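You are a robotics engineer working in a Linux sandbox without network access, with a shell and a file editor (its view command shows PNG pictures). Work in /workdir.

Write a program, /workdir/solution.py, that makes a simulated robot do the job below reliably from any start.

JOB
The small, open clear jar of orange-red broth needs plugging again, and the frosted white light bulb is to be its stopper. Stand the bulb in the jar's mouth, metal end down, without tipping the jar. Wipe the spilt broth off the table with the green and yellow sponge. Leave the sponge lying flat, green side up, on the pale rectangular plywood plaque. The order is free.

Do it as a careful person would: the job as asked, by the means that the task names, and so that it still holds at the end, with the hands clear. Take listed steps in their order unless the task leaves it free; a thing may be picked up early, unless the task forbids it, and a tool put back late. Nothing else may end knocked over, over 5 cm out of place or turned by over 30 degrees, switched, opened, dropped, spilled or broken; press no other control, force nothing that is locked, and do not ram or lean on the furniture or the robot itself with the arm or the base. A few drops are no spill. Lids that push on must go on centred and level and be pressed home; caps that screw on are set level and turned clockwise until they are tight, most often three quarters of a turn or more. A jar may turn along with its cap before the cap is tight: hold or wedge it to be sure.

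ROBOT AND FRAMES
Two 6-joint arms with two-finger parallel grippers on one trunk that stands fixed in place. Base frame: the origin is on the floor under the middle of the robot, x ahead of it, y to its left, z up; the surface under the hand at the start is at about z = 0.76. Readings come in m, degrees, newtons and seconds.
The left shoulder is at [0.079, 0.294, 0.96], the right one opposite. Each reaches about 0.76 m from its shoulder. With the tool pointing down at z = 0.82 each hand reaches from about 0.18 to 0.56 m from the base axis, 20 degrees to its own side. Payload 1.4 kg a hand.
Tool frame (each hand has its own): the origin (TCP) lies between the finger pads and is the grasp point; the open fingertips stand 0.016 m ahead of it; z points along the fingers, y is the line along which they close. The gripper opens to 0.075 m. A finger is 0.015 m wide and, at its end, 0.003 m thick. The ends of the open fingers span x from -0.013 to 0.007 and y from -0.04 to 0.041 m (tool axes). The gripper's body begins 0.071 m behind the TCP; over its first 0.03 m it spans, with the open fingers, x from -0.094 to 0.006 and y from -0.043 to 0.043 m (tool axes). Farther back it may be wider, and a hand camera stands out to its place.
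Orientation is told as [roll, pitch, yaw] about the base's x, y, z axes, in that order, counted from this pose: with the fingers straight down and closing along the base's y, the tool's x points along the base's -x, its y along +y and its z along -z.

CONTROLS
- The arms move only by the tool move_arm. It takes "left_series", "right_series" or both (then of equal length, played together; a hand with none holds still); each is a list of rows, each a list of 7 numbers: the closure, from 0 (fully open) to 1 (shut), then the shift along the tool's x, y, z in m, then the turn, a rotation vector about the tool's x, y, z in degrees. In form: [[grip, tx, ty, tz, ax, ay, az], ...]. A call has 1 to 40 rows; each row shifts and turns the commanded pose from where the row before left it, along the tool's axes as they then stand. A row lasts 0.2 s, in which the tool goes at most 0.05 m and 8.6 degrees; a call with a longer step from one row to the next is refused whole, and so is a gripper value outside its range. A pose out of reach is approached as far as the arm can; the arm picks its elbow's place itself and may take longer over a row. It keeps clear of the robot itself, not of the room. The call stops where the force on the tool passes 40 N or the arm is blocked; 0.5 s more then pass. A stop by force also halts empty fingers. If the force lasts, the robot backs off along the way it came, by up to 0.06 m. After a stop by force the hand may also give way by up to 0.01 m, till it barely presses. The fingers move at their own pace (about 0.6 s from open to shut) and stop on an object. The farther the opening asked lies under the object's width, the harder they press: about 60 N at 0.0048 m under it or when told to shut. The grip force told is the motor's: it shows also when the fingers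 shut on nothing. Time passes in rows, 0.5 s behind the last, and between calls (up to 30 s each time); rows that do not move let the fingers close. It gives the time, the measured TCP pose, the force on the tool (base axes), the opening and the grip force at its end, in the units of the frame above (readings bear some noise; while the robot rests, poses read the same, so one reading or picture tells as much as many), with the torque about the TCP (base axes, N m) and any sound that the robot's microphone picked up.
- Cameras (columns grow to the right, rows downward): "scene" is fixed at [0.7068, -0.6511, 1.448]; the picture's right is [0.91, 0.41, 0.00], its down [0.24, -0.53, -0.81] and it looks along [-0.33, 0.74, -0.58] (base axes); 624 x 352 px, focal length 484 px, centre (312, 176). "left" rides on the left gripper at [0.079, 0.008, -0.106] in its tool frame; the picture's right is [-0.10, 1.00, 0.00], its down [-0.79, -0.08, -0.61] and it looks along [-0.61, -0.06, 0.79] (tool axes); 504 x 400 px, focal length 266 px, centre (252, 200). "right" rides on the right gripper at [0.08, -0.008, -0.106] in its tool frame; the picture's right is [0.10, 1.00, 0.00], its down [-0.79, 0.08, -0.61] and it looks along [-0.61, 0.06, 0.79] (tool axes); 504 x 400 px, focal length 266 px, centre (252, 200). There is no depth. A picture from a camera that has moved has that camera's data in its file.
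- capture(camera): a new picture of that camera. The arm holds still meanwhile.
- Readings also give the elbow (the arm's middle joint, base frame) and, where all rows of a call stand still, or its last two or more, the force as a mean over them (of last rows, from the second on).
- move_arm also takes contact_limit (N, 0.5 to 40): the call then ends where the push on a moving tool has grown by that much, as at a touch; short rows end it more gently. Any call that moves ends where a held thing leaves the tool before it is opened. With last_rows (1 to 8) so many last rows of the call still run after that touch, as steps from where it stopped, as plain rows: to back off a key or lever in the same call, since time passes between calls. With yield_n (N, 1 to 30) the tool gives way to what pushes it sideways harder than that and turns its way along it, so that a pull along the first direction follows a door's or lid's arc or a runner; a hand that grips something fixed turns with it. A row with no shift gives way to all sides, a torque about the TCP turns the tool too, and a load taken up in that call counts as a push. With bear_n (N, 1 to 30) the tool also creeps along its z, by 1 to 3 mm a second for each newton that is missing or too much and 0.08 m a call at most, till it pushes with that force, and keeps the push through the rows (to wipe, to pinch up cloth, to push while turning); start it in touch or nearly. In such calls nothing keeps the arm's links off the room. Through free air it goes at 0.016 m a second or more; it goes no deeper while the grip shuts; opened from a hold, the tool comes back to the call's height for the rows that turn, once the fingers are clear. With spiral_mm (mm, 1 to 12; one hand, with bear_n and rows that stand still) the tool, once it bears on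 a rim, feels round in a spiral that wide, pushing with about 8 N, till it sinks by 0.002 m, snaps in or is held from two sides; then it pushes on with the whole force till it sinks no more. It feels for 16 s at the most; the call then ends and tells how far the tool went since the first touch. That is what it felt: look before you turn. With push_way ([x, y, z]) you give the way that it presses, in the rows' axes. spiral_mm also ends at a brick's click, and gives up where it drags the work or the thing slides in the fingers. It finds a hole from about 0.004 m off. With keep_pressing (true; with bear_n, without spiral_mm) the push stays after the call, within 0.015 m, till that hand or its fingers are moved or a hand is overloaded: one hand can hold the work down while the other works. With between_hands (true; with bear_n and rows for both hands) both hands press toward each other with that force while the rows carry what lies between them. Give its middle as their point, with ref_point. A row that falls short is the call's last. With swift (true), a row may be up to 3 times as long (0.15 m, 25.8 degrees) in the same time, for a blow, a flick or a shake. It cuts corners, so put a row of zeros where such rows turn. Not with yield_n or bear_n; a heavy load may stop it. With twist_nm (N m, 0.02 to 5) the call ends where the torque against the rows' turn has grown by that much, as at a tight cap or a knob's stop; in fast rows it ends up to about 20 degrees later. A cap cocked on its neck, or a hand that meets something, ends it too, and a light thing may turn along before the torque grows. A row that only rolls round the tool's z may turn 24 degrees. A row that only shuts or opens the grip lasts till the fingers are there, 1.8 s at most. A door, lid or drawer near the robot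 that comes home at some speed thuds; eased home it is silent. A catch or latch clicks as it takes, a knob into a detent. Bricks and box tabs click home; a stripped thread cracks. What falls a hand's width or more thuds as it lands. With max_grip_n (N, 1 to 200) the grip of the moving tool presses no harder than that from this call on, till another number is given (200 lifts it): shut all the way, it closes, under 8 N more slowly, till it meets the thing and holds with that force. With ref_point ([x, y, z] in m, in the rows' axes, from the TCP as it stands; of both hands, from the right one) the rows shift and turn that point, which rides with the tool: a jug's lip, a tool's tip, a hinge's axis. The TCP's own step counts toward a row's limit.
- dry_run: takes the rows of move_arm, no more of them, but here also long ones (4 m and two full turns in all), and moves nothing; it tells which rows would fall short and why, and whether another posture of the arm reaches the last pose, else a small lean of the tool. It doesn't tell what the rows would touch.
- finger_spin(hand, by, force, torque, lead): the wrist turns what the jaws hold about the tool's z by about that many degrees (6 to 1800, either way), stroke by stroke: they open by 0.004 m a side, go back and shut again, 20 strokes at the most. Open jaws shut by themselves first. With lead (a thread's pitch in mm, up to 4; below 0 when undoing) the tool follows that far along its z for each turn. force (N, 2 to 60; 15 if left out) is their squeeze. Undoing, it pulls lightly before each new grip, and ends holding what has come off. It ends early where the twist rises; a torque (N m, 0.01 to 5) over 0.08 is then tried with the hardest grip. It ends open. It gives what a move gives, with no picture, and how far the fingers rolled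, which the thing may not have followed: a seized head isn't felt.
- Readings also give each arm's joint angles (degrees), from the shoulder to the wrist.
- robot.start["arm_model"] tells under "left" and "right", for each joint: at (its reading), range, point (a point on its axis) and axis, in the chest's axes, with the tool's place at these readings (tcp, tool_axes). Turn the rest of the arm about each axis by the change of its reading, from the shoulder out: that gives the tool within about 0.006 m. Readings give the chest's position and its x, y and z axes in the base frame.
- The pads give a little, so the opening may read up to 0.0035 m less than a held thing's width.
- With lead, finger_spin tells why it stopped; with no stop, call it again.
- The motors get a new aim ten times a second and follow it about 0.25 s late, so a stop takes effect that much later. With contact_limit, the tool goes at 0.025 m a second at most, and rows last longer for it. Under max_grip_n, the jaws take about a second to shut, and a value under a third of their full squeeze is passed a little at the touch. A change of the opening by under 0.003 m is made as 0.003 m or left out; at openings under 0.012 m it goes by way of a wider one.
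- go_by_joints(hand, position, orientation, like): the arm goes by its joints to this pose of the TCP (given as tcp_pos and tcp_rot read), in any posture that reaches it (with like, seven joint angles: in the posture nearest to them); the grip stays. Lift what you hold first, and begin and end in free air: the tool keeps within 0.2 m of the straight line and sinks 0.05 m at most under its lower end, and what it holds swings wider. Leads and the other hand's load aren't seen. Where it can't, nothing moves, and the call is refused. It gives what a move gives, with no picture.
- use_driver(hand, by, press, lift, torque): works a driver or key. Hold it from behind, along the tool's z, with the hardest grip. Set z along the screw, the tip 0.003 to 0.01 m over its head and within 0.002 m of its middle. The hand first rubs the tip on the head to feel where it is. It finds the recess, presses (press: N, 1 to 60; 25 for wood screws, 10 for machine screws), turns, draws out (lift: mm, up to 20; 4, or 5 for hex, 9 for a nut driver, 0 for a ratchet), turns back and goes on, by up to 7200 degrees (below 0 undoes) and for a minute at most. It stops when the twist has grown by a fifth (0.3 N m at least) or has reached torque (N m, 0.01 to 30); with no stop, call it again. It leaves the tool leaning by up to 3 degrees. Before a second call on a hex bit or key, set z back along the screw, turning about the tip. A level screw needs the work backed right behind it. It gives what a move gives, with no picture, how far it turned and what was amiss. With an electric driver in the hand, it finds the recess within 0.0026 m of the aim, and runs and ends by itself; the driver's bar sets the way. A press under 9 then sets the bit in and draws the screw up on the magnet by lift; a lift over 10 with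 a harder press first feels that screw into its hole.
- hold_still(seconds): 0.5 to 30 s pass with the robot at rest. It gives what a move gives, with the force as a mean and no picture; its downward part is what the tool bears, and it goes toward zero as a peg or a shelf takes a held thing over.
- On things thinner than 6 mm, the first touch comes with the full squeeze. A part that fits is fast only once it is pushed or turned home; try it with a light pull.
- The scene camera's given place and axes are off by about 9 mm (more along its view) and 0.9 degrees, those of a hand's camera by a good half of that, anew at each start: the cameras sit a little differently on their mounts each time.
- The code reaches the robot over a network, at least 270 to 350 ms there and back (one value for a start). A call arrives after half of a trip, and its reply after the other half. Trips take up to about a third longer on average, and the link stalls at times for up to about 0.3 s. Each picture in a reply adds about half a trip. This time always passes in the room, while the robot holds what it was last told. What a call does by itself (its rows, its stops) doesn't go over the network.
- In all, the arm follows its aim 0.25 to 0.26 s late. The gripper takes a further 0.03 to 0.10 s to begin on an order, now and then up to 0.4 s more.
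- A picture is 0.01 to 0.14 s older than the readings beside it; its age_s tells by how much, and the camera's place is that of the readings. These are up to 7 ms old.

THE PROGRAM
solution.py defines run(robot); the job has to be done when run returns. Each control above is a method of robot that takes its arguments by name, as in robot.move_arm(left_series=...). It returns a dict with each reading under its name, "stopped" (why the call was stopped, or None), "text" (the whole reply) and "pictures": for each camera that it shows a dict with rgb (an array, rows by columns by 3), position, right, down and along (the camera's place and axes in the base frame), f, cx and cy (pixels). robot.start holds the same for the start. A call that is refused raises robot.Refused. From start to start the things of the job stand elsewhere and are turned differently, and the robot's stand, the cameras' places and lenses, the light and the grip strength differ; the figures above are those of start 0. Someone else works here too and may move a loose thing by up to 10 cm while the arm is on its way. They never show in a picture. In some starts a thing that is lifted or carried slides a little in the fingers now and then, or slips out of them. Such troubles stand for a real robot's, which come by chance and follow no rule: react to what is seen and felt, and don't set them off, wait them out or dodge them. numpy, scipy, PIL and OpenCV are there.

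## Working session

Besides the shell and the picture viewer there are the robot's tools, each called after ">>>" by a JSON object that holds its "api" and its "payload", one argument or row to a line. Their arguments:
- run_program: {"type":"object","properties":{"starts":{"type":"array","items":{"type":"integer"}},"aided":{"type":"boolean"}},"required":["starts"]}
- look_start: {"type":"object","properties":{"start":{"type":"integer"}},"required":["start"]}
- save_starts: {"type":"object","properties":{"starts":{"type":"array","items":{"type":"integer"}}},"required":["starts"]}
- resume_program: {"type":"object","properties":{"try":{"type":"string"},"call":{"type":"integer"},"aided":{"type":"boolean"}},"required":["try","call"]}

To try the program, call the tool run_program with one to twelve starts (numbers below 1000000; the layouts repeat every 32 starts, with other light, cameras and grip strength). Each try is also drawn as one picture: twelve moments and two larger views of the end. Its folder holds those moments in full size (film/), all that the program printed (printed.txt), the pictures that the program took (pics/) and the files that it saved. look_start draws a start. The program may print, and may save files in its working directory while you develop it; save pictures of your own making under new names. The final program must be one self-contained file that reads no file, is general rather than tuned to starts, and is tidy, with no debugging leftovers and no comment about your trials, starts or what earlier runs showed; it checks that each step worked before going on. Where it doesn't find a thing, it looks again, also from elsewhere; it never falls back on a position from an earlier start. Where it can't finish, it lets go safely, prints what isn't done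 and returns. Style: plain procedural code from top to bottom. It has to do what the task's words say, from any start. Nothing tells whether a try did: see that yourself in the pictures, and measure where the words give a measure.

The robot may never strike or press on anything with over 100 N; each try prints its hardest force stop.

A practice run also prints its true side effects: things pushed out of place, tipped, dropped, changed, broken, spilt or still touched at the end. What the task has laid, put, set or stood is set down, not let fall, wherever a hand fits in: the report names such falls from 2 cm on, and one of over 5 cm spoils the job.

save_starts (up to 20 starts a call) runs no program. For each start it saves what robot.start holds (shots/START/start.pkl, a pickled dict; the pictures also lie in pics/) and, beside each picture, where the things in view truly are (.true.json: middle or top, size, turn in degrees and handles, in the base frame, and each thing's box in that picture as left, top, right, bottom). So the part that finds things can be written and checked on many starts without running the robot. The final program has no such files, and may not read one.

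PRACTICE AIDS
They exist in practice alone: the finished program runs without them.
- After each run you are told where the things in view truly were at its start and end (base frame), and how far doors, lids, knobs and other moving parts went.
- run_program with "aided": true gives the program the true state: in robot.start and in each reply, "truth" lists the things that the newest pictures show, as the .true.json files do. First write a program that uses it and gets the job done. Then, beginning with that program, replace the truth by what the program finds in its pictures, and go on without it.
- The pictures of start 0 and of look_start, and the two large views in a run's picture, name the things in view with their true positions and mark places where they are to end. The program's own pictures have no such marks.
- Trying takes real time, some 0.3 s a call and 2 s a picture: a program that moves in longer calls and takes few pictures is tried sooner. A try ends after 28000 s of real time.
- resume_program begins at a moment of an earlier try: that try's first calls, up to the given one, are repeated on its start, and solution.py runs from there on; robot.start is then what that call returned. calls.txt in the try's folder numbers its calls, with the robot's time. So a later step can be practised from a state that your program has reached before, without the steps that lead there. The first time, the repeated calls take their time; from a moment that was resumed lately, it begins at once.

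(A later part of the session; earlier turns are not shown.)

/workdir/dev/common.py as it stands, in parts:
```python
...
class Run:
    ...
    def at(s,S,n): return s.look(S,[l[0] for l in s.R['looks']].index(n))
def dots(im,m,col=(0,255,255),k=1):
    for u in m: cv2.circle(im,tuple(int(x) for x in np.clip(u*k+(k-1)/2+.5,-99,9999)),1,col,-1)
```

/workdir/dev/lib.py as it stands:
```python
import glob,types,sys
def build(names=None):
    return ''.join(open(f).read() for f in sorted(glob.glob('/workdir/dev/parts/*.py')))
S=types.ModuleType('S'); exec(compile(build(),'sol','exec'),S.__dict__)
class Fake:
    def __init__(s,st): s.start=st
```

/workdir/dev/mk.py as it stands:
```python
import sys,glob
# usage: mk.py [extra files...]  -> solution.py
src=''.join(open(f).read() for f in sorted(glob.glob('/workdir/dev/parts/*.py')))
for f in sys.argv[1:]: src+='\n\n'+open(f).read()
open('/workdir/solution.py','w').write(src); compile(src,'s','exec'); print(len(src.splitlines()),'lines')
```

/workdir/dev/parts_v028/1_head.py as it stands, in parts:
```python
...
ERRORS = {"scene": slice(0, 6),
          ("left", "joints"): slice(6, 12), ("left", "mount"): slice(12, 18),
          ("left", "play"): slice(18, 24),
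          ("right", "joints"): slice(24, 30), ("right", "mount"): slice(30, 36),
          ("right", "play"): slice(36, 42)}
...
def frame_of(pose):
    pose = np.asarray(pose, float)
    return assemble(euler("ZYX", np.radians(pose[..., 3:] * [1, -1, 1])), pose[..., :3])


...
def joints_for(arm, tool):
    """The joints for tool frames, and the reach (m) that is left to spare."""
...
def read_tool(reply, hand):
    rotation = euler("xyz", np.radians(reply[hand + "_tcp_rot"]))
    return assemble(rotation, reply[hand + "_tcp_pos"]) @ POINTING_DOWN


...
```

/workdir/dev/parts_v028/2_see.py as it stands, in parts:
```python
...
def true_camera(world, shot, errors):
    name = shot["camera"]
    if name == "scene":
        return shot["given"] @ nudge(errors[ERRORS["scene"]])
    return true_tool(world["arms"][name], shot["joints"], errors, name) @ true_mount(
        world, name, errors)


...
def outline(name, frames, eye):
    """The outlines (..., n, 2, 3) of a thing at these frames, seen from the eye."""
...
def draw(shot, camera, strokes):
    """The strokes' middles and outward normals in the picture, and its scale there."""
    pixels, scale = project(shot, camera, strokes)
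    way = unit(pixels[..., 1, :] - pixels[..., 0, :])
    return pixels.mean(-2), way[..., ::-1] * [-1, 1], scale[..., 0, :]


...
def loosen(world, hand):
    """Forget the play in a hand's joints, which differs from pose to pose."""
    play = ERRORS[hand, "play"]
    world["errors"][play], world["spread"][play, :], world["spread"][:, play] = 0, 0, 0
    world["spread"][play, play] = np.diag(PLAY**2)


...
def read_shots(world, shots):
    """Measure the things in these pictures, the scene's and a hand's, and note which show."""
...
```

>>> {"api": "run_program", "payload": {
  "starts": [408,409,410,411,412,413,414,415,416,417,418,419]
}}

```text
start 408: the program ran to its end; ended at 214 s after 118 calls; force stops 0; side effects: none; picture: runs/028_start408/film.png
truly, at the start (base frame, m): frosted bulb middle [0.43, -0.14, 0.817], turned -90.0 degrees; bead jar top [0.552, -0.01, 0.764], turned -69.0 degrees; sponge middle [0.329, 0.228, 0.776]; plywood plaque top [0.308, 0.029, 0.772], turned 123.0 degrees; plywood plaque middle [0.308, 0.029, 0.766], turned -149.0 degrees; tweezers arm middle [0.551, -0.385, 0.764], turned to -0.0 degrees (shut 0.0, open 4.0); tweezers middle [0.561, -0.377, 0.764], turned -90.0 degrees; bead jar middle [0.552, -0.01, 0.809], turned -69.0 degrees; wide craft stick middle [0.614, 0.113, 0.761], turned -23.0 degrees; white mixing cup middle [0.43, -0.14, 0.79], turned -90.0 degrees; hard rubber glue board middle [0.59, -0.56, 0.761], turned -88.0 degrees; plastic grass tuft middle [0.676, -0.417, 0.769], turned -102.0 degrees
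truly, at the end (base frame, m): frosted bulb middle [0.552, -0.01, 0.856], turned -84.0 degrees; bead jar top [0.552, -0.01, 0.764], turned -69.0 degrees; sponge middle [0.312, 0.033, 0.788]; plywood plaque top [0.308, 0.029, 0.772], turned 123.0 degrees; sanding block middle [0.505, 0.61, 0.775], turned -90.0 degrees; tweezers arm middle [0.551, -0.385, 0.764], turned to -0.0 degrees (shut 0.0, open 4.0); tweezers middle [0.561, -0.377, 0.764], turned -90.0 degrees; white mixing cup middle [0.43, -0.14, 0.79], turned -90.0 degrees; hard rubber glue board middle [0.59, -0.56, 0.761], turned -88.0 degrees; turntable plate middle [0.63, 0.55, 0.803], turned to -0.0 degrees (shut 0.0, open 360.0); painting turntable middle [0.63, 0.55, 0.779], turned -90.0 degrees
truly, parts that move: tweezers arm turns from 0 (shut) to 4 (open) degrees: -0 at the start, -0 to -0 on the way, -0 at the end; turntable plate turns from 0 (shut) to 360 (open) degrees: -0 at the start, -0 to -0 on the way, -0 at the end; glue gun trigger turns from 0 (shut) to 20 (open) degrees: -0 at the start, -0 to -0 on the way, -0 at the end

start 409: the program ran to its end; ended at 228 s after 119 calls; force stops 0; side effects: none; picture: runs/028_start409/film.png
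truly, at the start (base frame, m): frosted bulb middle [0.48, -0.09, 0.817], turned -90.0 degrees; bead jar top [0.577, -0.023, 0.764], turned 51.0 degrees; sponge middle [0.369, 0.155, 0.776]; plywood plaque top [0.303, -0.036, 0.772], turned 55.0 degrees; plywood plaque middle [0.303, -0.036, 0.766], turned 143.0 degrees; white mixing cup middle [0.48, -0.09, 0.79], turned -90.0 degrees; bead jar middle [0.577, -0.023, 0.809], turned 51.0 degrees; tweezers arm middle [0.601, -0.334, 0.764], turned to -0.0 degrees (shut 0.0, open 4.0); tweezers middle [0.611, -0.327, 0.764], turned -90.0 degrees; wide craft stick middle [0.663, 0.163, 0.761], turned -23.0 degrees; hard rubber glue board middle [0.64, -0.51, 0.761], turned -88.0 degrees
truly, at the end (base frame, m): frosted bulb middle [0.577, -0.023, 0.856], turned -90.0 degrees; bead jar top [0.577, -0.023, 0.764], turned 51.0 degrees; sponge middle [0.303, -0.036, 0.788]; plywood plaque top [0.303, -0.036, 0.772], turned 55.0 degrees; tweezers arm middle [0.601, -0.334, 0.764], turned to -0.0 degrees (shut 0.0, open 4.0); tweezers middle [0.611, -0.327, 0.764], turned -90.0 degrees
truly, parts that move: tweezers arm turns from 0 (shut) to 4 (open) degrees: -0 at the start, -0 to -0 on the way, -0 at the end; turntable plate turns from 0 (shut) to 360 (open) degrees: -0 at the start, -0 to -0 on the way, -0 at the end; glue gun trigger turns from 0 (shut) to 20 (open) degrees: -0 at the start, -0 to -0 on the way, -0 at the end

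start 410: the program ran to its end; ended at 218 s after 118 calls; force stops 0; side effects: none; picture: runs/028_start410/film.png
truly, at the start (base frame, m): frosted bulb middle [0.48, -0.19, 0.817], turned -90.0 degrees; bead jar top [0.481, -0.089, 0.764], turned -171.0 degrees; sponge middle [0.429, 0.038, 0.776]; plywood plaque top [0.318, -0.127, 0.772], turned -101.0 degrees; plywood plaque middle [0.318, -0.127, 0.766], turned -13.0 degrees; bead jar middle [0.481, -0.089, 0.809], turned -171.0 degrees; white mixing cup middle [0.48, -0.19, 0.79], turned -90.0 degrees; tweezers arm middle [0.601, -0.435, 0.764], turned to -0.0 degrees (shut 0.0, open 4.0); tweezers middle [0.611, -0.427, 0.764], turned -90.0 degrees
truly, at the end (base frame, m): frosted bulb middle [0.481, -0.089, 0.856], turned -86.0 degrees; bead jar top [0.481, -0.089, 0.764], turned -171.0 degrees; sponge middle [0.319, -0.13, 0.788]; plywood plaque top [0.318, -0.127, 0.772], turned -101.0 degrees; sanding block middle [0.555, 0.56, 0.775], turned -90.0 degrees; plywood plaque middle [0.318, -0.127, 0.766], turned -13.0 degrees; white mixing cup middle [0.48, -0.19, 0.79], turned -90.0 degrees; tweezers arm middle [0.601, -0.435, 0.764], turned to -0.0 degrees (shut 0.0, open 4.0); tweezers middle [0.611, -0.427, 0.764], turned -90.0 degrees
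truly, parts that move: tweezers arm turns from 0 (shut) to 4 (open) degrees: -0 at the start, -0 to -0 on the way, -0 at the end; turntable plate turns from 0 (shut) to 360 (open) degrees: -0 at the start, -0 to -0 on the way, -0 at the end; glue gun trigger turns from 0 (shut) to 20 (open) degrees: -0 at the start, -0 to -0 on the way, -0 at the end

start 411: the program ran to its end; ended at 215 s after 120 calls; force stops 0; side effects: none; picture: runs/028_start411/film.png
truly, at the start (base frame, m): frosted bulb middle [0.43, -0.14, 0.817], turned -90.0 degrees; bead jar top [0.582, -0.008, 0.764], turned -92.0 degrees; sponge middle [0.318, 0.232, 0.776]; plywood plaque top [0.27, -0.046, 0.772], turned 168.0 degrees; plywood plaque middle [0.27, -0.046, 0.766], turned -104.0 degrees; tweezers arm middle [0.551, -0.385, 0.764], turned to -0.0 degrees (shut 0.0, open 4.0); tweezers middle [0.561, -0.377, 0.764], turned -90.0 degrees; white mixing cup middle [0.43, -0.14, 0.79], turned -90.0 degrees; bead jar middle [0.582, -0.008, 0.809], turned -92.0 degrees; hard rubber glue board middle [0.59, -0.56, 0.761], turned -88.0 degrees; wide craft stick middle [0.614, 0.113, 0.761], turned -23.0 degrees; plastic grass tuft middle [0.676, -0.417, 0.769], turned -102.0 degrees
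truly, at the end (base frame, m): frosted bulb middle [0.582, -0.008, 0.856], turned -85.0 degrees; bead jar top [0.582, -0.008, 0.764], turned -92.0 degrees; sponge middle [0.268, -0.048, 0.788]; plywood plaque top [0.27, -0.046, 0.772], turned 168.0 degrees; sanding block middle [0.505, 0.61, 0.775], turned -90.0 degrees; white mixing cup middle [0.43, -0.14, 0.79], turned -90.0 degrees; hard rubber glue board middle [0.59, -0.56, 0.761], turned -88.0 degrees; turntable plate middle [0.63, 0.55, 0.803], turned to -0.0 degrees (shut 0.0, open 360.0)
truly, parts that move: tweezers arm turns from 0 (shut) to 4 (open) degrees: -0 at the start, -0 to -0 on the way, -0 at the end; turntable plate turns from 0 (shut) to 360 (open) degrees: -0 at the start, -0 to -0 on the way, -0 at the end; glue gun trigger turns from 0 (shut) to 20 (open) degrees: -0 at the start, -0 to -0 on the way, -0 at the end

start 412: the program ran to its end; ended at 222 s after 122 calls; force stops 0; side effects: none; picture: runs/028_start412/film.png
truly, at the start (base frame, m): frosted bulb middle [0.48, -0.19, 0.817], turned -90.0 degrees; bead jar top [0.537, -0.099, 0.764], turned -112.0 degrees; sponge middle [0.316, 0.1, 0.776]; plywood plaque top [0.38, -0.043, 0.772], turned -98.0 degrees; plywood plaque middle [0.38, -0.043, 0.766], turned -10.0 degrees; bead jar middle [0.537, -0.099, 0.809], turned -112.0 degrees; tweezers arm middle [0.601, -0.435, 0.764], turned to -0.0 degrees (shut 0.0, open 4.0); tweezers middle [0.611, -0.427, 0.764], turned -90.0 degrees; hard rubber glue board middle [0.64, -0.61, 0.761], turned -88.0 degrees; white mixing cup middle [0.48, -0.19, 0.79], turned -90.0 degrees; wide craft stick middle [0.664, 0.063, 0.761], turned -23.0 degrees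; plywood disc middle [0.6, -0.8, 0.763], turned -50.0 degrees
truly, at the end (base frame, m): frosted bulb middle [0.537, -0.099, 0.856], turned -82.0 degrees; bead jar top [0.537, -0.099, 0.764], turned -112.0 degrees; sponge middle [0.381, -0.044, 0.788]; plywood plaque top [0.38, -0.043, 0.772], turned -98.0 degrees; sanding block middle [0.555, 0.56, 0.775], turned -90.0 degrees; white mixing cup middle [0.48, -0.19, 0.79], turned -90.0 degrees; tweezers arm middle [0.601, -0.435, 0.764], turned to -0.0 degrees (shut 0.0, open 4.0); tweezers middle [0.611, -0.427, 0.764], turned -90.0 degrees
truly, parts that move: tweezers arm turns from 0 (shut) to 4 (open) degrees: -0 at the start, -0 to -0 on the way, -0 at the end; turntable plate turns from 0 (shut) to 360 (open) degrees: -0 at the start, -0 to -0 on the way, -0 at the end

start 413: the program ran to its end; ended at 224 s after 118 calls; force stops 0; side effects: none; picture: runs/028_start413/film.png
truly, at the start (base frame, m): frosted bulb middle [0.48, -0.09, 0.817], turned -90.0 degrees; bead jar top [0.565, -0.016, 0.764], turned 82.0 degrees; sponge middle [0.398, 0.269, 0.776]; plywood plaque top [0.337, 0.072, 0.772], turned -108.0 degrees; plywood plaque middle [0.337, 0.072, 0.766], turned -20.0 degrees; tweezers arm middle [0.601, -0.335, 0.764], turned to -0.0 degrees (shut 0.0, open 4.0); tweezers middle [0.611, -0.327, 0.764], turned -90.0 degrees; bead jar middle [0.565, -0.016, 0.809], turned 82.0 degrees; white mixing cup middle [0.48, -0.09, 0.79], turned -90.0 degrees; wide craft stick middle [0.664, 0.163, 0.761], turned -23.0 degrees; hard rubber glue board middle [0.64, -0.51, 0.761], turned -88.0 degrees
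truly, at the end (base frame, m): frosted bulb middle [0.565, -0.016, 0.856], turned -89.0 degrees; bead jar top [0.565, -0.016, 0.764], turned 83.0 degrees; sponge middle [0.342, 0.071, 0.788]; plywood plaque top [0.337, 0.072, 0.772], turned -108.0 degrees; plywood plaque middle [0.337, 0.072, 0.766], turned -20.0 degrees; tweezers arm middle [0.601, -0.335, 0.764], turned to -0.0 degrees (shut 0.0, open 4.0); tweezers middle [0.611, -0.327, 0.764], turned -90.0 degrees; sanding block middle [0.555, 0.66, 0.775], turned -90.0 degrees
truly, parts that move: tweezers arm turns from 0 (shut) to 4 (open) degrees: -0 at the start, -0 to -0 on the way, -0 at the end; turntable plate turns from 0 (shut) to 360 (open) degrees: -0 at the start, -0 to -0 on the way, -0 at the end; glue gun trigger turns from 0 (shut) to 20 (open) degrees: -0 at the start, -0 to -0 on the way, -0 at the end

start 414: the program ran to its end; ended at 219 s after 122 calls; force stops 0; side effects: none; picture: runs/028_start414/film.png
truly, at the start (base frame, m): frosted bulb middle [0.48, -0.14, 0.817], turned -90.0 degrees; bead jar top [0.566, -0.062, 0.764], turned 168.0 degrees; sponge middle [0.42, 0.262, 0.776]; plywood plaque top [0.365, -0.146, 0.772], turned 123.0 degrees; plywood plaque middle [0.365, -0.146, 0.766], turned -149.0 degrees; bead jar middle [0.566, -0.062, 0.809], turned 168.0 degrees; white mixing cup middle [0.48, -0.14, 0.79], turned -90.0 degrees; tweezers arm middle [0.601, -0.384, 0.764], turned to -0.0 degrees (shut 0.0, open 4.0); tweezers middle [0.611, -0.377, 0.764], turned -90.0 degrees; wide craft stick middle [0.663, 0.113, 0.761], turned -23.0 degrees; hard rubber glue board middle [0.64, -0.56, 0.761], turned -88.0 degrees
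truly, at the end (base frame, m): frosted bulb middle [0.566, -0.062, 0.856], turned -87.0 degrees; bead jar top [0.566, -0.062, 0.764], turned 168.0 degrees; sponge middle [0.371, -0.143, 0.788]; plywood plaque top [0.365, -0.146, 0.772], turned 123.0 degrees; plywood plaque middle [0.365, -0.146, 0.766], turned -149.0 degrees; sanding block middle [0.555, 0.61, 0.775], turned -90.0 degrees; tweezers arm middle [0.601, -0.384, 0.764], turned to -0.0 degrees (shut 0.0, open 4.0); tweezers middle [0.611, -0.377, 0.764], turned -90.0 degrees; white mixing cup middle [0.48, -0.14, 0.79], turned -90.0 degrees
truly, parts that move: tweezers arm turns from 0 (shut) to 4 (open) degrees: -0 at the start, -0 to -0 on the way, -0 at the end; turntable plate turns from 0 (shut) to 360 (open) degrees: -0 at the start, -0 to -0 on the way, -0 at the end; glue gun trigger turns from 0 (shut) to 20 (open) degrees: -0 at the start, -0 to -0 on the way, -0 at the end

start 415: the program ran to its end; ended at 238 s after 124 calls; force stops 0; side effects: none; picture: runs/028_start415/film.png
truly, at the start (base frame, m): frosted bulb middle [0.53, -0.19, 0.817], turned -90.0 degrees; bead jar top [0.67, -0.124, 0.764], turned 96.0 degrees; sponge middle [0.449, 0.132, 0.776]; plywood plaque top [0.423, -0.197, 0.772], turned -84.0 degrees; plywood plaque middle [0.423, -0.197, 0.766], turned 4.0 degrees; white mixing cup middle [0.53, -0.19, 0.79], turned -90.0 degrees; bead jar middle [0.67, -0.124, 0.809], turned 96.0 degrees; tweezers middle [0.661, -0.427, 0.764], turned -90.0 degrees; wide craft stick middle [0.714, 0.063, 0.761], turned -23.0 degrees; tweezers arm middle [0.651, -0.435, 0.764], turned to -0.0 degrees (shut 0.0, open 4.0)
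truly, at the end (base frame, m): frosted bulb middle [0.67, -0.124, 0.856], turned -98.0 degrees; bead jar top [0.67, -0.124, 0.764], turned 96.0 degrees; sponge middle [0.427, -0.196, 0.788]; plywood plaque top [0.423, -0.197, 0.772], turned -84.0 degrees; plywood plaque middle [0.423, -0.197, 0.766], turned 4.0 degrees; white mixing cup middle [0.53, -0.19, 0.79], turned -90.0 degrees
truly, parts that move: tweezers arm turns from 0 (shut) to 4 (open) degrees: -0 at the start, -0 to -0 on the way, -0 at the end; turntable plate turns from 0 (shut) to 360 (open) degrees: -0 at the start, -0 to -0 on the way, -0 at the end; glue gun trigger turns from 0 (shut) to 20 (open) degrees: -0 at the start, -0 to -0 on the way, -0 at the end

start 416: the program ran to its end; ended at 221 s after 119 calls; force stops 0; side effects: none; picture: runs/028_start416/film.png
truly, at the start (base frame, m): frosted bulb middle [0.53, -0.14, 0.817], turned -90.0 degrees; bead jar top [0.673, 0.026, 0.764], turned 81.0 degrees; sponge middle [0.488, 0.24, 0.776]; plywood plaque top [0.369, -0.055, 0.772], turned 50.0 degrees; plywood plaque middle [0.369, -0.055, 0.766], turned 138.0 degrees; white mixing cup middle [0.53, -0.14, 0.79], turned -90.0 degrees; tweezers arm middle [0.651, -0.385, 0.764], turned to -0.0 degrees (shut 0.0, open 4.0); tweezers middle [0.661, -0.377, 0.764], turned -90.0 degrees; bead jar middle [0.673, 0.026, 0.809], turned 81.0 degrees
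truly, at the end (base frame, m): frosted bulb middle [0.673, 0.026, 0.856], turned -78.0 degrees; bead jar top [0.673, 0.026, 0.764], turned 80.0 degrees; sponge middle [0.37, -0.054, 0.788]; plywood plaque top [0.369, -0.055, 0.772], turned 50.0 degrees
truly, parts that move: tweezers arm turns from 0 (shut) to 4 (open) degrees: -0 at the start, -0 to -0 on the way, -0 at the end; turntable plate turns from 0 (shut) to 360 (open) degrees: -0 at the start, -0 to -0 on the way, -0 at the end; glue gun trigger turns from 0 (shut) to 20 (open) degrees: -0 at the start, -0 to -0 on the way, -0 at the end

start 417: the program ran to its end; ended at 225 s after 120 calls; force stops 0; side effects: none; picture: runs/028_start417/film.png
truly, at the start (base frame, m): frosted bulb middle [0.53, -0.14, 0.817], turned -90.0 degrees; bead jar top [0.508, 0.045, 0.764], turned 108.0 degrees; sponge middle [0.425, 0.16, 0.776]; plywood plaque top [0.378, -0.059, 0.772], turned -9.0 degrees; plywood plaque middle [0.378, -0.059, 0.766], turned 79.0 degrees; bead jar middle [0.508, 0.045, 0.809], turned 108.0 degrees; tweezers arm middle [0.651, -0.385, 0.764], turned to -0.0 degrees (shut 0.0, open 4.0); tweezers middle [0.661, -0.377, 0.764], turned -90.0 degrees; white mixing cup middle [0.53, -0.14, 0.79], turned -90.0 degrees
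truly, at the end (base frame, m): frosted bulb middle [0.508, 0.045, 0.856], turned -70.0 degrees; bead jar top [0.508, 0.045, 0.764], turned 109.0 degrees; sponge middle [0.377, -0.061, 0.788]; plywood plaque top [0.378, -0.059, 0.772], turned -9.0 degrees
truly, parts that move: tweezers arm turns from 0 (shut) to 4 (open) degrees: -0 at the start, -0 to -0 on the way, -0 at the end; turntable plate turns from 0 (shut) to 360 (open) degrees: -0 at the start, -0 to -0 on the way, -0 at the end; glue gun trigger turns from 0 (shut) to 20 (open) degrees: -0 at the start, -0 to -0 on the way, -0 at the end

start 418: the program ran to its end; ended at 311 s after 170 calls; force stops 0; side effects: none; picture: runs/028_start418/film.png
truly, at the start (base frame, m): frosted bulb middle [0.48, -0.19, 0.817], turned -90.0 degrees; bead jar top [0.633, -0.023, 0.764], turned 176.0 degrees; sponge middle [0.354, 0.171, 0.776]; plywood plaque top [0.412, 0.027, 0.772], turned -128.0 degrees; plywood plaque middle [0.412, 0.027, 0.766], turned -40.0 degrees; white mixing cup middle [0.48, -0.19, 0.79], turned -90.0 degrees; tweezers arm middle [0.601, -0.435, 0.764], turned to -0.0 degrees (shut 0.0, open 4.0); tweezers middle [0.611, -0.427, 0.764], turned -90.0 degrees; bead jar middle [0.633, -0.023, 0.809], turned 176.0 degrees; hard rubber glue board middle [0.64, -0.61, 0.761], turned -88.0 degrees
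truly, at the end (base frame, m): frosted bulb middle [0.633, -0.023, 0.856], turned -79.0 degrees; bead jar top [0.633, -0.023, 0.764], turned 176.0 degrees; sponge middle [0.41, 0.023, 0.788]; plywood plaque top [0.412, 0.027, 0.772], turned -128.0 degrees; sanding block middle [0.555, 0.56, 0.775], turned -90.0 degrees; white mixing cup middle [0.48, -0.19, 0.79], turned -90.0 degrees
truly, parts that move: tweezers arm turns from 0 (shut) to 4 (open) degrees: -0 at the start, -0 to -0 on the way, -0 at the end; turntable plate turns from 0 (shut) to 360 (open) degrees: -0 at the start, -0 to -0 on the way, -0 at the end; glue gun trigger turns from 0 (shut) to 20 (open) degrees: -0 at the start, -0 to -0 on the way, -0 at the end
Trying again: the plaque has been moved.
Trying again: the plaque has been moved.
Trying again: the plaque has been moved.
Trying again: the plaque has been moved.

start 419: the program ran to its end; ended at 216 s after 123 calls; force stops 0; side effects: none; picture: runs/028_start419/film.png
truly, at the start (base frame, m): frosted bulb middle [0.48, -0.09, 0.817], turned -90.0 degrees; bead jar top [0.474, 0.007, 0.764], turned 82.0 degrees; sponge middle [0.374, 0.167, 0.776]; plywood plaque top [0.322, -0.029, 0.772], turned -6.0 degrees; bead jar middle [0.474, 0.007, 0.809], turned 82.0 degrees; plywood plaque middle [0.322, -0.029, 0.766], turned 82.0 degrees; tweezers arm middle [0.601, -0.335, 0.764], turned to -0.0 degrees (shut 0.0, open 4.0); tweezers middle [0.611, -0.327, 0.764], turned -90.0 degrees; hard rubber glue board middle [0.64, -0.51, 0.761], turned -88.0 degrees; white mixing cup middle [0.48, -0.09, 0.79], turned -90.0 degrees; wide craft stick middle [0.664, 0.163, 0.761], turned -23.0 degrees
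truly, at the end (base frame, m): frosted bulb middle [0.474, 0.007, 0.856], turned -95.0 degrees; bead jar top [0.474, 0.007, 0.764], turned 82.0 degrees; sponge middle [0.322, -0.028, 0.788]; plywood plaque top [0.322, -0.029, 0.772], turned -6.0 degrees; tweezers arm middle [0.601, -0.335, 0.764], turned to -0.0 degrees (shut 0.0, open 4.0); tweezers middle [0.611, -0.327, 0.764], turned -90.0 degrees; sanding block middle [0.555, 0.66, 0.775], turned -90.0 degrees
truly, parts that move: tweezers arm turns from 0 (shut) to 4 (open) degrees: -0 at the start, -0 to -0 on the way, -0 at the end; turntable plate turns from 0 (shut) to 360 (open) degrees: -0 at the start, -0 to -0 on the way, -0 at the end
```

```bash
cd /workdir/dev && python mk.py wrap.py
```

```text
1660 lines
```

>>> {"api": "run_program", "payload": {
  "starts": [418],
  "aided": true
}}

```text
start 418: the program ran to its end; ended at 236 s after 129 calls; force stops 0; side effects: none; picture: runs/029_start418/film.png
truly, at the start (base frame, m): frosted bulb middle [0.48, -0.19, 0.817], turned -90.0 degrees; bead jar top [0.633, -0.023, 0.764], turned 176.0 degrees; sponge middle [0.354, 0.171, 0.776]; plywood plaque top [0.412, 0.027, 0.772], turned -128.0 degrees; plywood plaque middle [0.412, 0.027, 0.766], turned -40.0 degrees; white mixing cup middle [0.48, -0.19, 0.79], turned -90.0 degrees; tweezers arm middle [0.601, -0.435, 0.764], turned to -0.0 degrees (shut 0.0, open 4.0); tweezers middle [0.611, -0.427, 0.764], turned -90.0 degrees; bead jar middle [0.633, -0.023, 0.809], turned 176.0 degrees; hard rubber glue board middle [0.64, -0.61, 0.761], turned -88.0 degrees
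truly, at the end (base frame, m): frosted bulb middle [0.633, -0.023, 0.856], turned -78.0 degrees; bead jar top [0.633, -0.023, 0.764], turned 177.0 degrees; sponge middle [0.421, 0.032, 0.788]; plywood plaque top [0.412, 0.027, 0.772], turned -128.0 degrees; sanding block middle [0.555, 0.56, 0.775], turned -90.0 degrees; white mixing cup middle [0.48, -0.19, 0.79], turned -90.0 degrees
truly, parts that move: tweezers arm turns from 0 (shut) to 4 (open) degrees: -0 at the start, -0 to -0 on the way, -0 at the end; turntable plate turns from 0 (shut) to 360 (open) degrees: -0 at the start, -0 to -0 on the way, -0 at the end; glue gun trigger turns from 0 (shut) to 20 (open) degrees: -0 at the start, -0 to -0 on the way, -0 at the end
```

```bash
cd /workdir && sed -n '/> lay_sponge/,/> clear_hand/p' runs/029_start418/log.txt | cut -c1-170 | head -50; grep ' look ' runs/029_start418/log.txt | head -9 | cut -c1-150; head -75 runs/028_start418/calls.txt | tail -28 | cut -c1-110
```

```text
[49] > lay_sponge
[49] > pick_sponge
[50]  mv l 14 [  0.426   0.164   0.902 -15.137  19.968  -0.544] F [-2  2  0] w 0.0374 6.3 t 110.2 
[51]    held sponge true-est [-5.  7. -1.] tilt true 0.0 est [-0. -1.] dyaw 1 ('corners z', [0.881, 0.88, 0.881, 0.882])
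[52]    held sponge true-est [-5.  7. -1.] tilt true 0.0 est [-0. -1.] dyaw 1 ('corners z', [0.881, 0.88, 0.881, 0.882])
[52] look s:bu,ja,pl,st l:pl | bu(3,-11) ja(4,-13) pl(4,-11) st(4,-14) 1.2s
[53]  mv l 16 [  0.418   0.016   0.855 -40.697  20.412   0.248] F [0 0 2] w 0.0374 6.6 t 116.4 
[54]    held sponge true-est [ 5. 21.  4.] tilt true 0.0 est [0. 0.] dyaw 0 ('corners z', [0.84, 0.839, 0.838, 0.839])
[55]    held sponge true-est [ 5. 21.  4.] tilt true 0.0 est [0. 0.] dyaw 0 ('corners z', [0.84, 0.839, 0.838, 0.839])
[55] look s:bu,ja,pl l:st | bu(3,-11) ja(4,-13) pl(4,-12) st(-31,-22) 1.4s
[56]  mv l 3 [  0.417   0.018   0.837 -40.788  20.03    0.53 ] F [0 0 2] w 0.0374 5.7 t 120.1 
[57]  mv l 3 [  0.417   0.017   0.823 -40.698  19.826   0.251] F [0 0 2] w 0.0374 6.1 t 121.5 
[58]  mv l 4 [  0.416   0.016   0.809 -40.602  20.223  -0.032] F [1 0 2] w 0.0374 6.6 t 123.1 
[59]  mv l 3 [  0.416   0.016   0.803 -40.326  20.013   0.125] F [0 1 2] w 0.0374 6.4 t 124.5 
[59] > let_go left
[60]  mv l 3 [  0.416   0.016   0.803 -40.421  20.015   0.111] F [-1  0  0] w 0.0746 0.1 t 126.2 
[61]  mv l 4 [  0.413   0.02    0.818 -40.034  19.909   0.044] F [ 4 -4  0] w 0.0746 0.2 t 127.8 
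[62]  mv l 4 [  0.406   0.024   0.835 -40.516  20.017   0.199] F [ 6 -6  0] w 0.0746 0.1 t 129.5 
[63]  mv l 7 [  0.395   0.033   0.883 -40.504  19.923  -0.031] F [ 0 -1 -3] w 0.0746 0.0 t 131.7 
[64]    TRUTH MOVED sponge [  0.423   0.037   0.851 -40.455   0.   ] -> [  0.421   0.032   0.788 -39.312   0.   ]
[65] look s:bu,ja,pl,sp,st l:sp,st | bu(2,-10) ja(3,-13) pl(4,-12) sp(3,-10) st(3,-15) 1.4s
[67] look s:bu,ja,pl,sp,st l:pl,sp,st | bu(1,-10) ja(3,-13) pl(5,-11) sp(2,-10) st(3,-15) 1.4s
[67] > clear_hand
[0] look s:bu,pl,sp,st | bu(17,-15) pl(23,-18) sp(26,-19) st[  0.685   0.041   0.762 156.343] 0.8s
[4] look s:bu,ja,pl,sp,st l:ja,pl,sp,st | bu(4,-11) ja(5,-15) pl(6,-13) sp(7,-13) st(5,-16) 1.7s
[7] look s:bu,ja,pl,sp,st l:bu,ja,pl,st | bu(4,-11) ja(5,-14) pl(7,-12) sp(8,-13) st(6,-15) 1.7s
[10] look s:bu,ja,pl,sp l:pl,sp,st | bu(3,-10) ja(5,-14) pl(6,-11) sp(6,-8) st(14,-12) 1.9s
[13] look s:bu,ja,sp,st l:pl | bu(3,-10) ja(4,-14) pl(-12,13) sp(8,-11) st(5,-14) 1.8s
[16] look s:bu,ja,pl,sp,st l:bu,pl,sp,st | bu(3,-11) ja(4,-14) pl(5,-12) sp(5,-11) st(5,-14) 1.6s
[19] look s:bu,ja,pl,sp,st l:pl,sp,st | bu(3,-11) ja(4,-13) pl(4,-11) sp(3,-12) st(4,-14) 1.5s
[29] look s:bu,ja,pl l: | bu(3,-11) ja(4,-13) pl(5,-12) 1.7s
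[49] look s:bu,ja,pl l:st | bu(3,-11) ja(4,-13) pl(5,-12) st(-37,-24) 1.7s
48 101.0 s capture
49 101.5 s capture
50 107.6 s move_arm
51 107.9 s capture
52 108.4 s capture
53 114.7 s move_arm
54 115.0 s capture
55 115.5 s capture
56 121.0 s move_arm
57 121.3 s capture
58 121.8 s capture
59 124.8 s move_arm
60 125.0 s capture
61 125.5 s capture
62 130.8 s move_arm
63 131.1 s capture
64 131.6 s capture
65 135.6 s move_arm
66 138.6 s move_arm
67 138.9 s capture
68 139.4 s capture
69 142.9 s move_arm
70 143.2 s capture
71 143.7 s capture
72 148.9 s move_arm
73 149.2 s capture
74 149.7 s capture
75 153.7 s move_arm
```

```bash
cd /workdir/dev && cat > t30.py <<'EOF'
"""t30.py RUN:CALL ... draws all things as fitted (magenta) and as known before (green, with the old errors)"""
import sys,copy
from common import *
from lib import S
ims=[]
for a in sys.argv[1:]:
    d,n=a.split(':'); R=Run(d); _,w,shots,T=R.at(S,int(n)); w.setdefault('table edge',None); old=copy.deepcopy(w); S.loosen(old,shots[-1]['camera'])
    o=S.search; sc={}
    def sp(w,s,c,nm,e):
        r=o(w,s,c,nm,e); sc[s['camera'][0]+nm[:2]]=round(float(r[1]),2); return r
    S.search=sp; S.read_shots(w,shots); S.search=o; row=[]; print(a,sc,[sorted(s['shows']) for s in shots],'play',w['errors'][S.ERRORS[shots[-1]['camera'],'play']])
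    for s in shots:
        im=s['rgb'][...,::-1].copy()
        for W,c in ((old,(0,255,0)),(w,(255,0,255))):
            cam=S.true_camera(W,s,W['errors'])
            for name,p in W['things'].items():
                if name!='cup': dots(im,S.draw(s,cam,S.outline(name,S.frame_of(p),cam[:3,3]))[0],c)
        row.append(cv2.resize(im,None,fx=352/im.shape[0],fy=352/im.shape[0]))
    ims.append(np.hstack(row))
cv2.imwrite('/workdir/pics/looks.png',np.vstack(ims))
EOF
python t30.py 029_start418:13 029_start418:52 029_start418:55
```

```text
029_start418:13 {'ssp': 1.0, 'spl': 1.0, 'sst': 0.85, 'sja': 0.67, 'sbu': 1.0, 'lsp': 0.11, 'lpl': 0.5, 'lst': 1.0, 'lja': 0.53, 'lbu': 0.38} [['bulb', 'jar', 'sponge', 'stick'], ['plaque']] play [-0.0001 -0.     -0.     -0.0001 -0.     -0.0001]
029_start418:52 {'spl': 1.0, 'sst': 1.0, 'sja': 0.81, 'sbu': 1.0, 'lpl': 0.92, 'lst': 0.49, 'lja': 0.23, 'lbu': 0.16} [['bulb', 'jar', 'plaque', 'stick'], ['plaque']] play [-0.0022 -0.0021 -0.0026  0.0079 -0.0041 -0.0038]
029_start418:55 {'spl': 1.0, 'sst': 1.0, 'sja': 0.81, 'sbu': 1.0, 'lpl': 0.21, 'lst': 1.0, 'lja': 0.26, 'lbu': 0.25} [['bulb', 'jar', 'plaque'], ['stick']] play [-0.0002  0.0001 -0.0003 -0.0012 -0.0006  0.0004]
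```

View /workdir/pics/looks.png

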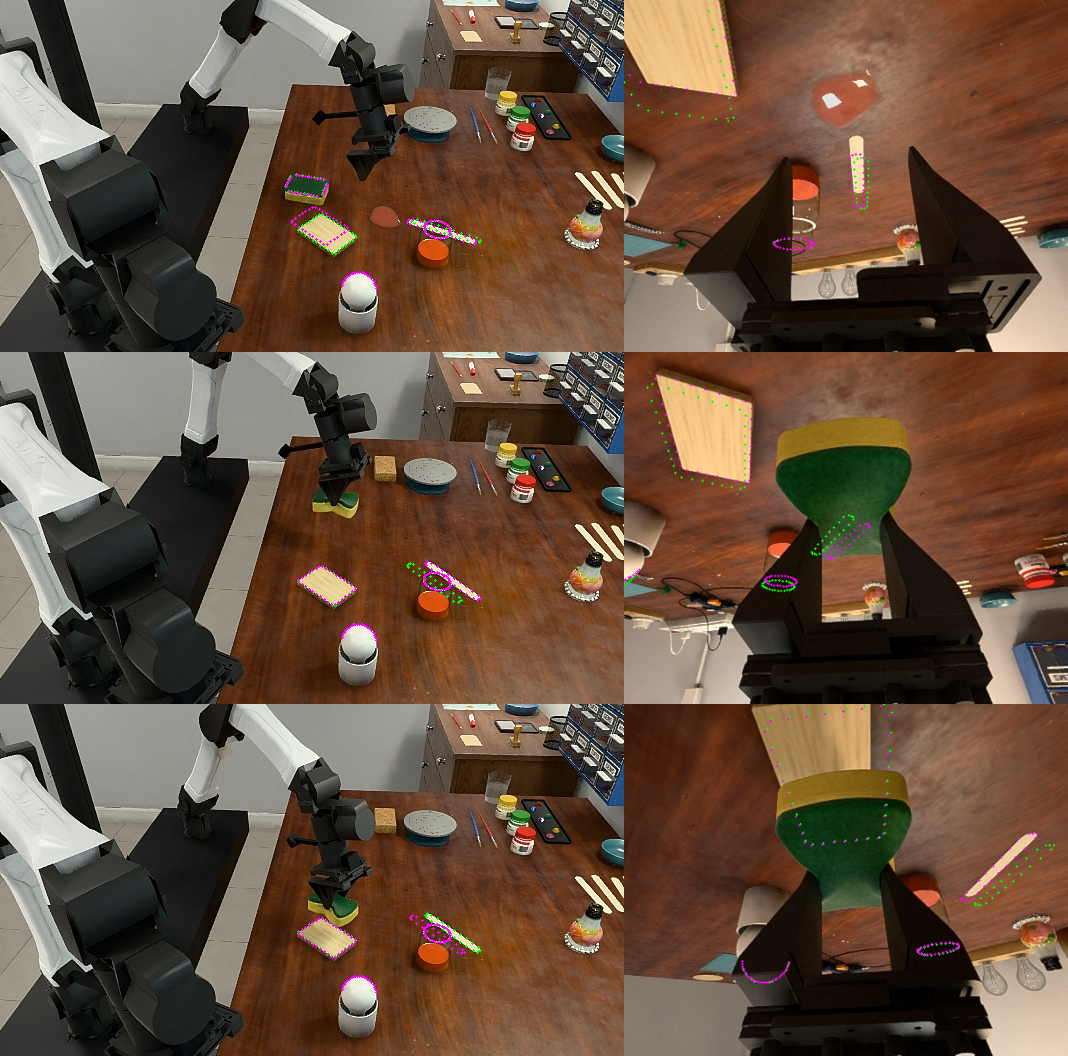

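```bash
cd /workdir/dev && python - <<'EOF'
from common import *
from lib import S
R=Run('029_start418')
for n,w,sh,T in R.R['looks'][:12]:
    e=w['errors']; sd=np.sqrt(np.diag(w['spread'])); print(n,'J',np.degrees(e[6:12]).round(1),'sd',np.degrees(sd[6:12]).round(1),'M',(e[12:15]*1e3).round(1),np.degrees(e[15:18]).round(1),'P',(e[18:21]*1e3).round(1),np.degrees(e[21:24]).round(1),'q',np.degrees(S.joints_for(w['arms']['left'],S.read_tool(w['reply'],'left'))[0]).round())
EOF
python t30.py 029_start418:4 029_start418:7 029_start418:10
```

```text
0 J [0. 0. 0. 0. 0. 0.] sd [2.  3.  3.4 3.2 2.9 3.2] M [-2.2 -1.2 -5.7] [ 0.1 -0.   0.1] P [0. 0. 0.] [0. 0. 0.] q [-26.   9.  75.  96.  -0. -26.]
4 J [0. 0. 0. 0. 0. 0.] sd [2.  3.  3.4 3.2 2.9 3.2] M [-2.2 -1.2 -5.7] [ 0.1 -0.   0.1] P [0. 0. 0.] [0. 0. 0.] q [-24.  -4.  95.  69.   0.   1.]
7 J [ 1.6  9.  -6.3  5.2  1.6  0.3] sd [1.1 1.2 1.5 0.8 0.7 1.3] M [-2.2 -1.1 -5.6] [ 0.2 -0.   0.1] P [-0.5  0.2  0.8] [ 0.   0.1 -0. ] q [-28.  -1.  96.  48.   5.  11.]
10 J [ 2.   9.  -6.5  5.5  1.8  0.5] sd [0.7 1.1 1.3 0.8 0.5 0.8] M [-2.2 -1.1 -5.6] [ 0.2 -0.   0.1] P [ 0.   0.6 -0.6] [-0.   0.  -0.2] q [-10. -15. 114.  52.  -1.   2.]
13 J [ 2.1  9.  -6.8  6.   2.   0.9] sd [0.5 0.6 0.8 0.7 0.5 0.7] M [-2.2 -1.1 -5.6] [ 0.2 -0.   0.1] P [-0.2 -1.9 -0.4] [0.2 0.2 0.1] q [-25.  30.  72.  49.  -2.  -1.]
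16 J [ 2.   9.  -6.8  6.   1.9  0.8] sd [0.5 0.6 0.8 0.7 0.5 0.7] M [-2.2 -1.  -5.6] [ 0.2 -0.   0.1] P [-0.1 -0.  -0. ] [-0. -0. -0.] q [-30.  -7. 115.  45.  -8. -16.]
19 J [ 2.1  9.2 -7.1  6.4  1.8  0.7] sd [0.4 0.5 0.6 0.6 0.4 0.6] M [-2.1 -1.2 -5.5] [ 0.2 -0.   0.1] P [-2.2  2.7  0.9] [-0.3 -0.1 -0.2] q [-28.   4. 118.  30.  -7. -14.]
29 J [ 2.1  9.1 -7.4  6.6  1.7  0.5] sd [0.4 0.4 0.5 0.5 0.4 0.6] M [-1.9 -1.1 -5.5] [ 0.2 -0.1  0.1] P [-3.6 -0.  -1.2] [ 0.2 -0.3 -0.1] q [-40.  38.  60.  55.  -6. -14.]
49 J [ 2.1  9.1 -7.4  6.6  1.7  0.5] sd [0.4 0.4 0.5 0.5 0.4 0.6] M [-1.9 -1.1 -5.5] [ 0.2 -0.1  0.1] P [0. 0. 0.] [0. 0. 0.] q [-40.  38.  59.  55.  -6. -14.]
52 J [ 2.   9.  -7.4  6.6  1.7  0.5] sd [0.4 0.4 0.5 0.5 0.4 0.6] M [-1.9 -1.1 -5.5] [ 0.2 -0.2  0.1] P [-0.2  0.1 -0.3] [-0.1 -0.   0. ] q [-22.  10.  94.  48.  -3.  -5.]
55 J [ 1.7  8.7 -7.2  6.6  1.5  0. ] sd [0.4 0.4 0.5 0.5 0.4 0.6] M [-1.8 -0.8 -5.5] [ 0.4 -0.2  0.1] P [-2.2 -2.1 -2.6] [ 0.5 -0.2 -0.2] q [-40.  27.  80.  44.  -1.   2.]
65 J [ 1.7  8.7 -7.2  6.6  1.5  0. ] sd [0.3 0.4 0.5 0.5 0.4 0.6] M [-1.8 -0.7 -5.5] [ 0.4 -0.2  0.1] P [-0.2  0.1 -0.3] [-0.1 -0.   0. ] q [-40.  20.  85.  48.  -1.   2.]
029_start418:4 {'ssp': 1.0, 'spl': 1.0, 'sst': 0.83, 'sja': 0.67, 'sbu': 1.0, 'lsp': 1.0, 'lpl': 0.89, 'lst': 1.0, 'lja': 0.9, 'lbu': 0.38} [['bulb', 'jar', 'plaque', 'sponge', 'stick'], ['jar', 'plaque', 'sponge', 'stick']] play [-0.0005  0.0002  0.0008  0.0002  0.001  -0.0003]
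029_start418:7 {'ssp': 1.0, 'spl': 1.0, 'sst': 0.84, 'sja': 0.67, 'sbu': 1.0, 'lsp': 0.0, 'lpl': 0.91, 'lst': 0.98, 'lja': 0.97, 'lbu': 0.61} [['bulb', 'jar', 'plaque', 'sponge', 'stick'], ['bulb', 'jar', 'plaque', 'stick']] play [ 0.      0.0006 -0.0006 -0.0003  0.0004 -0.0029]
029_start418:10 {'ssp': 1.0, 'spl': 1.0, 'sst': 0.83, 'sja': 0.67, 'sbu': 1.0, 'lsp': 1.0, 'lpl': 0.93, 'lst': 0.98, 'lja': 0.21, 'lbu': 0.6} [['bulb', 'jar', 'plaque', 'sponge'], ['plaque', 'sponge', 'stick']] play [-0.0002 -0.0019 -0.0004  0.003   0.0028  0.0025]
```

View /workdir/pics/looks.png

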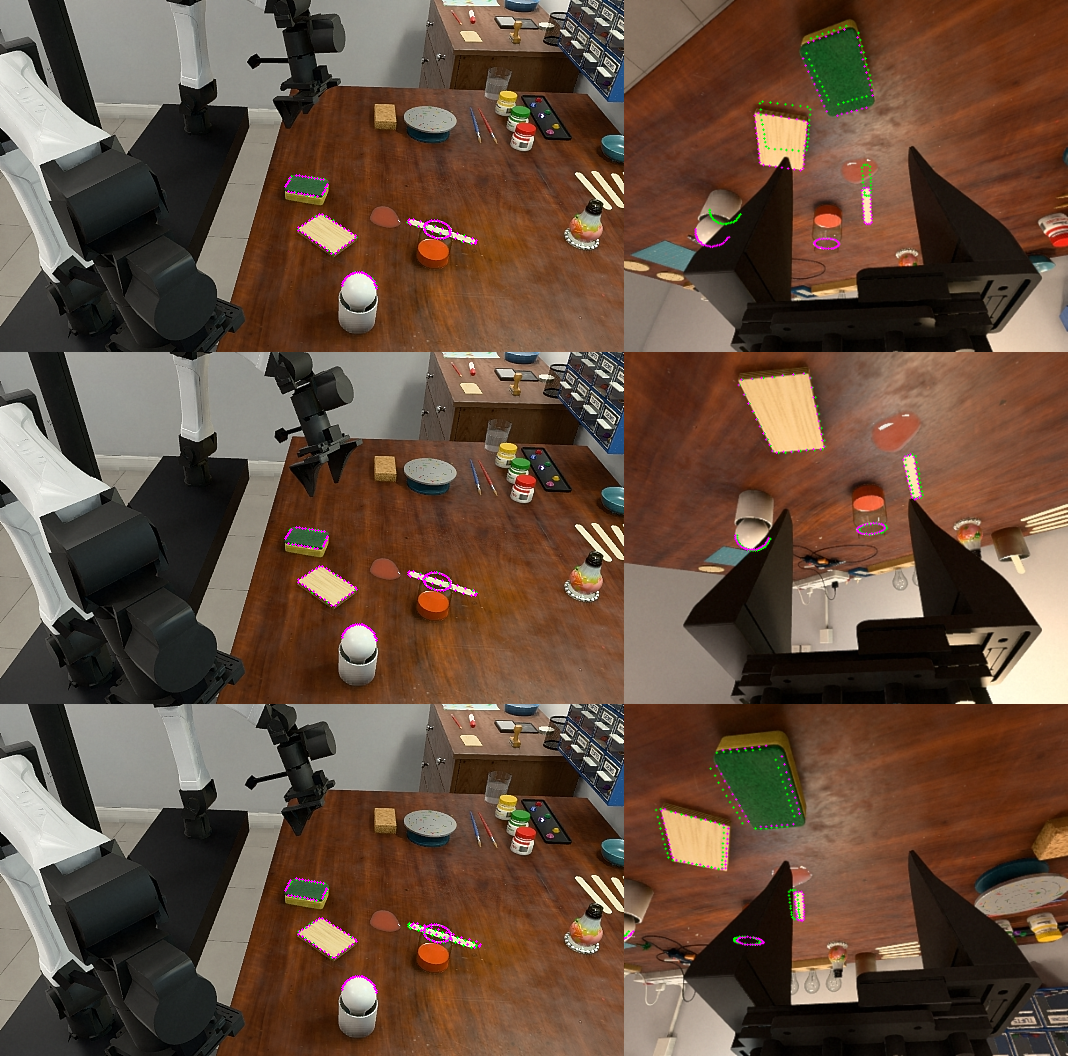

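```bash
cd /workdir/dev && cat efit.py | head -60; ls -la cal.pkl; for d in ../runs/0{09,10,15,26,27,29}_*; do [ -f $d/rec.pkl ] && echo -n "$(basename $d) "; done
```

```text
from common import *
from scipy.optimize import least_squares
from scipy.ndimage import map_coordinates
def feats(p):
    im=cv2.GaussianBlur(p['rgb'].astype(np.float32),(0,0),0.7); R,G,B=im.transpose(2,0,1)
    return dict(G=G,green=(G-R)/(G+R+20)*200+0*B,gr=G-0.9*R-0.1*B,red=R-1.7*G+0.7*B,B=B)
def rrect(c,yaw,L,W,r,n=12):
    P=[];N=[]
    for k,(a,b) in enumerate([(L,W),(W,L),(L,W),(W,L)]):
        t=np.radians(yaw)+k*np.pi/2; u=np.array([np.cos(t),np.sin(t),0]); v=np.array([-np.sin(t),np.cos(t),0])
        for s in np.linspace(-1,1,n):
            P.append(c+u*a/2+v*s*(b/2-r)); N.append(u)
    return np.array(P),np.array(N)
SH=dict(sL=.092,sW=.062,sz=.792,szl=.787,rr=.0258,rz=.8427,br=.030,bz=.84)
def contours(T,cam,S=SH):
    out={}
    if 'plaque' in T:
        t=T['plaque']; out['plaque']=(*rrect(np.array([t[0],t[1],.772]),t[3],.11,.075,.005),'G','edge')
    if 'stick' in T:
        t=T['stick']; P,N=rrect(np.array([t[0],t[1],.762]),t[3],.15,.018,.009); k=np.r_[5,6,12:24,29,30,36:48]; out['stick']=(P[k],N[k],'G','edge')
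    if 'sponge' in T:
        t=T['sponge']; P,N=rrect(np.array([t[0],t[1],S['sz']]),t[3],S['sL'],S['sW'],.012)
        P[np.einsum('ij,ij->i',cam-P,N)>0,2]=S['szl']; out['sponge']=(P,N,'gr','edge')
    if 'bulb' in T:
        c=np.array([*T['bulb'][:2],S['bz']]); d=c-cam; D=np.linalg.norm(d); d/=D; s=np.cross(d,[0,0,1]); s/=np.linalg.norm(s); u=np.cross(s,d)
        a=np.linspace(.15,np.pi-.15,30); N=np.outer(np.cos(a),s)+np.outer(np.sin(a),u); r=S['br']
        out['bulb']=(c-d*r*r/D+N*r*np.sqrt(1-r*r/D/D),N,'B','edge')
    if 'jar' in T:
        a=np.linspace(0,2*np.pi,40,endpoint=False); N=np.stack([np.cos(a),np.sin(a),0*a],1)
        out['rim']=(np.array([*T['jar'][:2],S['rz']])+N*S['rr'],N,'B','ridge')
    return out
def moved(p,x):
    Q=Rotation.from_rotvec(x[:3]).as_matrix(); q=dict(p); q['position']=p['position']+x[3:6]
    for k in ('right','down','along'): q[k]=Q@p[k]
    return q
def match(F,p,P,N,kind,reach):
    u=proj(p,P); n=proj(p,P+N*1e-3)-u
    t=np.gradient(u,axis=0); 
    # image normal from 3D tangent
    T3=np.cross(N,np.array([0,0,1.])) if abs(N[:,2]).max()<1e-6 else np.cross(N,P-p['position'])
    T3/=np.linalg.norm(T3,axis=1,keepdims=True); t=proj(p,P+T3*1e-3)-u; m=np.stack([t[:,1],-t[:,0]],1); m/=np.linalg.norm(m,axis=1,keepdims=True); m*=np.sign((m*n).sum(1))[:,None]
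    s=np.arange(-reach-1.5,reach+1.6,.25); X=u[:,None]+s[None,:,None]*m[:,None]
    v=map_coordinates(F,[X[...,1]-.5,X[...,0]-.5],order=1,cval=np.nan)
    g=(v[:,2:-10]-v[:,10:-2]) if kind=='edge' else v[:,6:-6]-(v[:,:-12]+v[:,12:])/2
    ok=np.isfinite(g).all(1)&((P-p['position'])@p['along']>.02); g=np.nan_to_num(g); i=g.argmax(1); st=g.max(1)
    ok&=(i>0)&(i<g.shape[1]-1)&(st>(10 if kind=='edge' else 4))
    return u+s[6:-6][i][:,None]*m,m,ok,st
def fitcam(p,T,x0=None,S=SH,reaches=(10,5,3,2),prior=(.1,.02),use=None):
    F=feats(p); x=np.zeros(6) if x0 is None else x0.copy()
    for reach in reaches:
        q=moved(p,x); C=contours(T,q['position'],S); M={}
        for k,(P,N,f,kind) in C.items():
            if use and k not in use: continue
            U,m,ok,st=match(F[f],q,P,N,kind,reach)
            if ok.sum()>len(ok)*.4: M[k]=(P[ok],U[ok],m[ok],ok)
        if not M: return x,{},{}
        res=lambda x:np.concatenate([((proj(moved(p,x),P)-U)*m).sum(1) for P,U,m,ok in M.values()]+[x[:3]/prior[0],x[3:]/prior[1]])
        x=least_squares(res,x,loss='cauchy',f_scale=max(.6,reach/5),x_scale=[.01]*3+[.003]*3).x
    return x,M,{k:(len(P),round(float(np.median(abs(((proj(moved(p,x),P)-U)*m).sum(1)))),2)) for k,(P,U,m,ok) in M.items()}
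def coarse(p,T,span=40):
-rw-r--r-- 1 agent agent 1748003 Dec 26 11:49 cal.pkl
009_start0 009_start2 009_start4 009_start5 009_start6 009_start7 009_start8 009_start9 010_start10 010_start11 010_start12 010_start13 010_start14 010_start15 010_start16 010_start17 010_start18 010_start19 010_start20 010_start21 015_start21 015_start22 015_start23 015_start24 015_start25 015_start26 015_start27 015_start28 015_start29 015_start30 015_start31 015_start46 026_start0 026_start1 026_start2 026_start3 026_start4 026_start5 027_start10 027_start11 027_start6 027_start7 027_start8 027_start9 029_start418 
```

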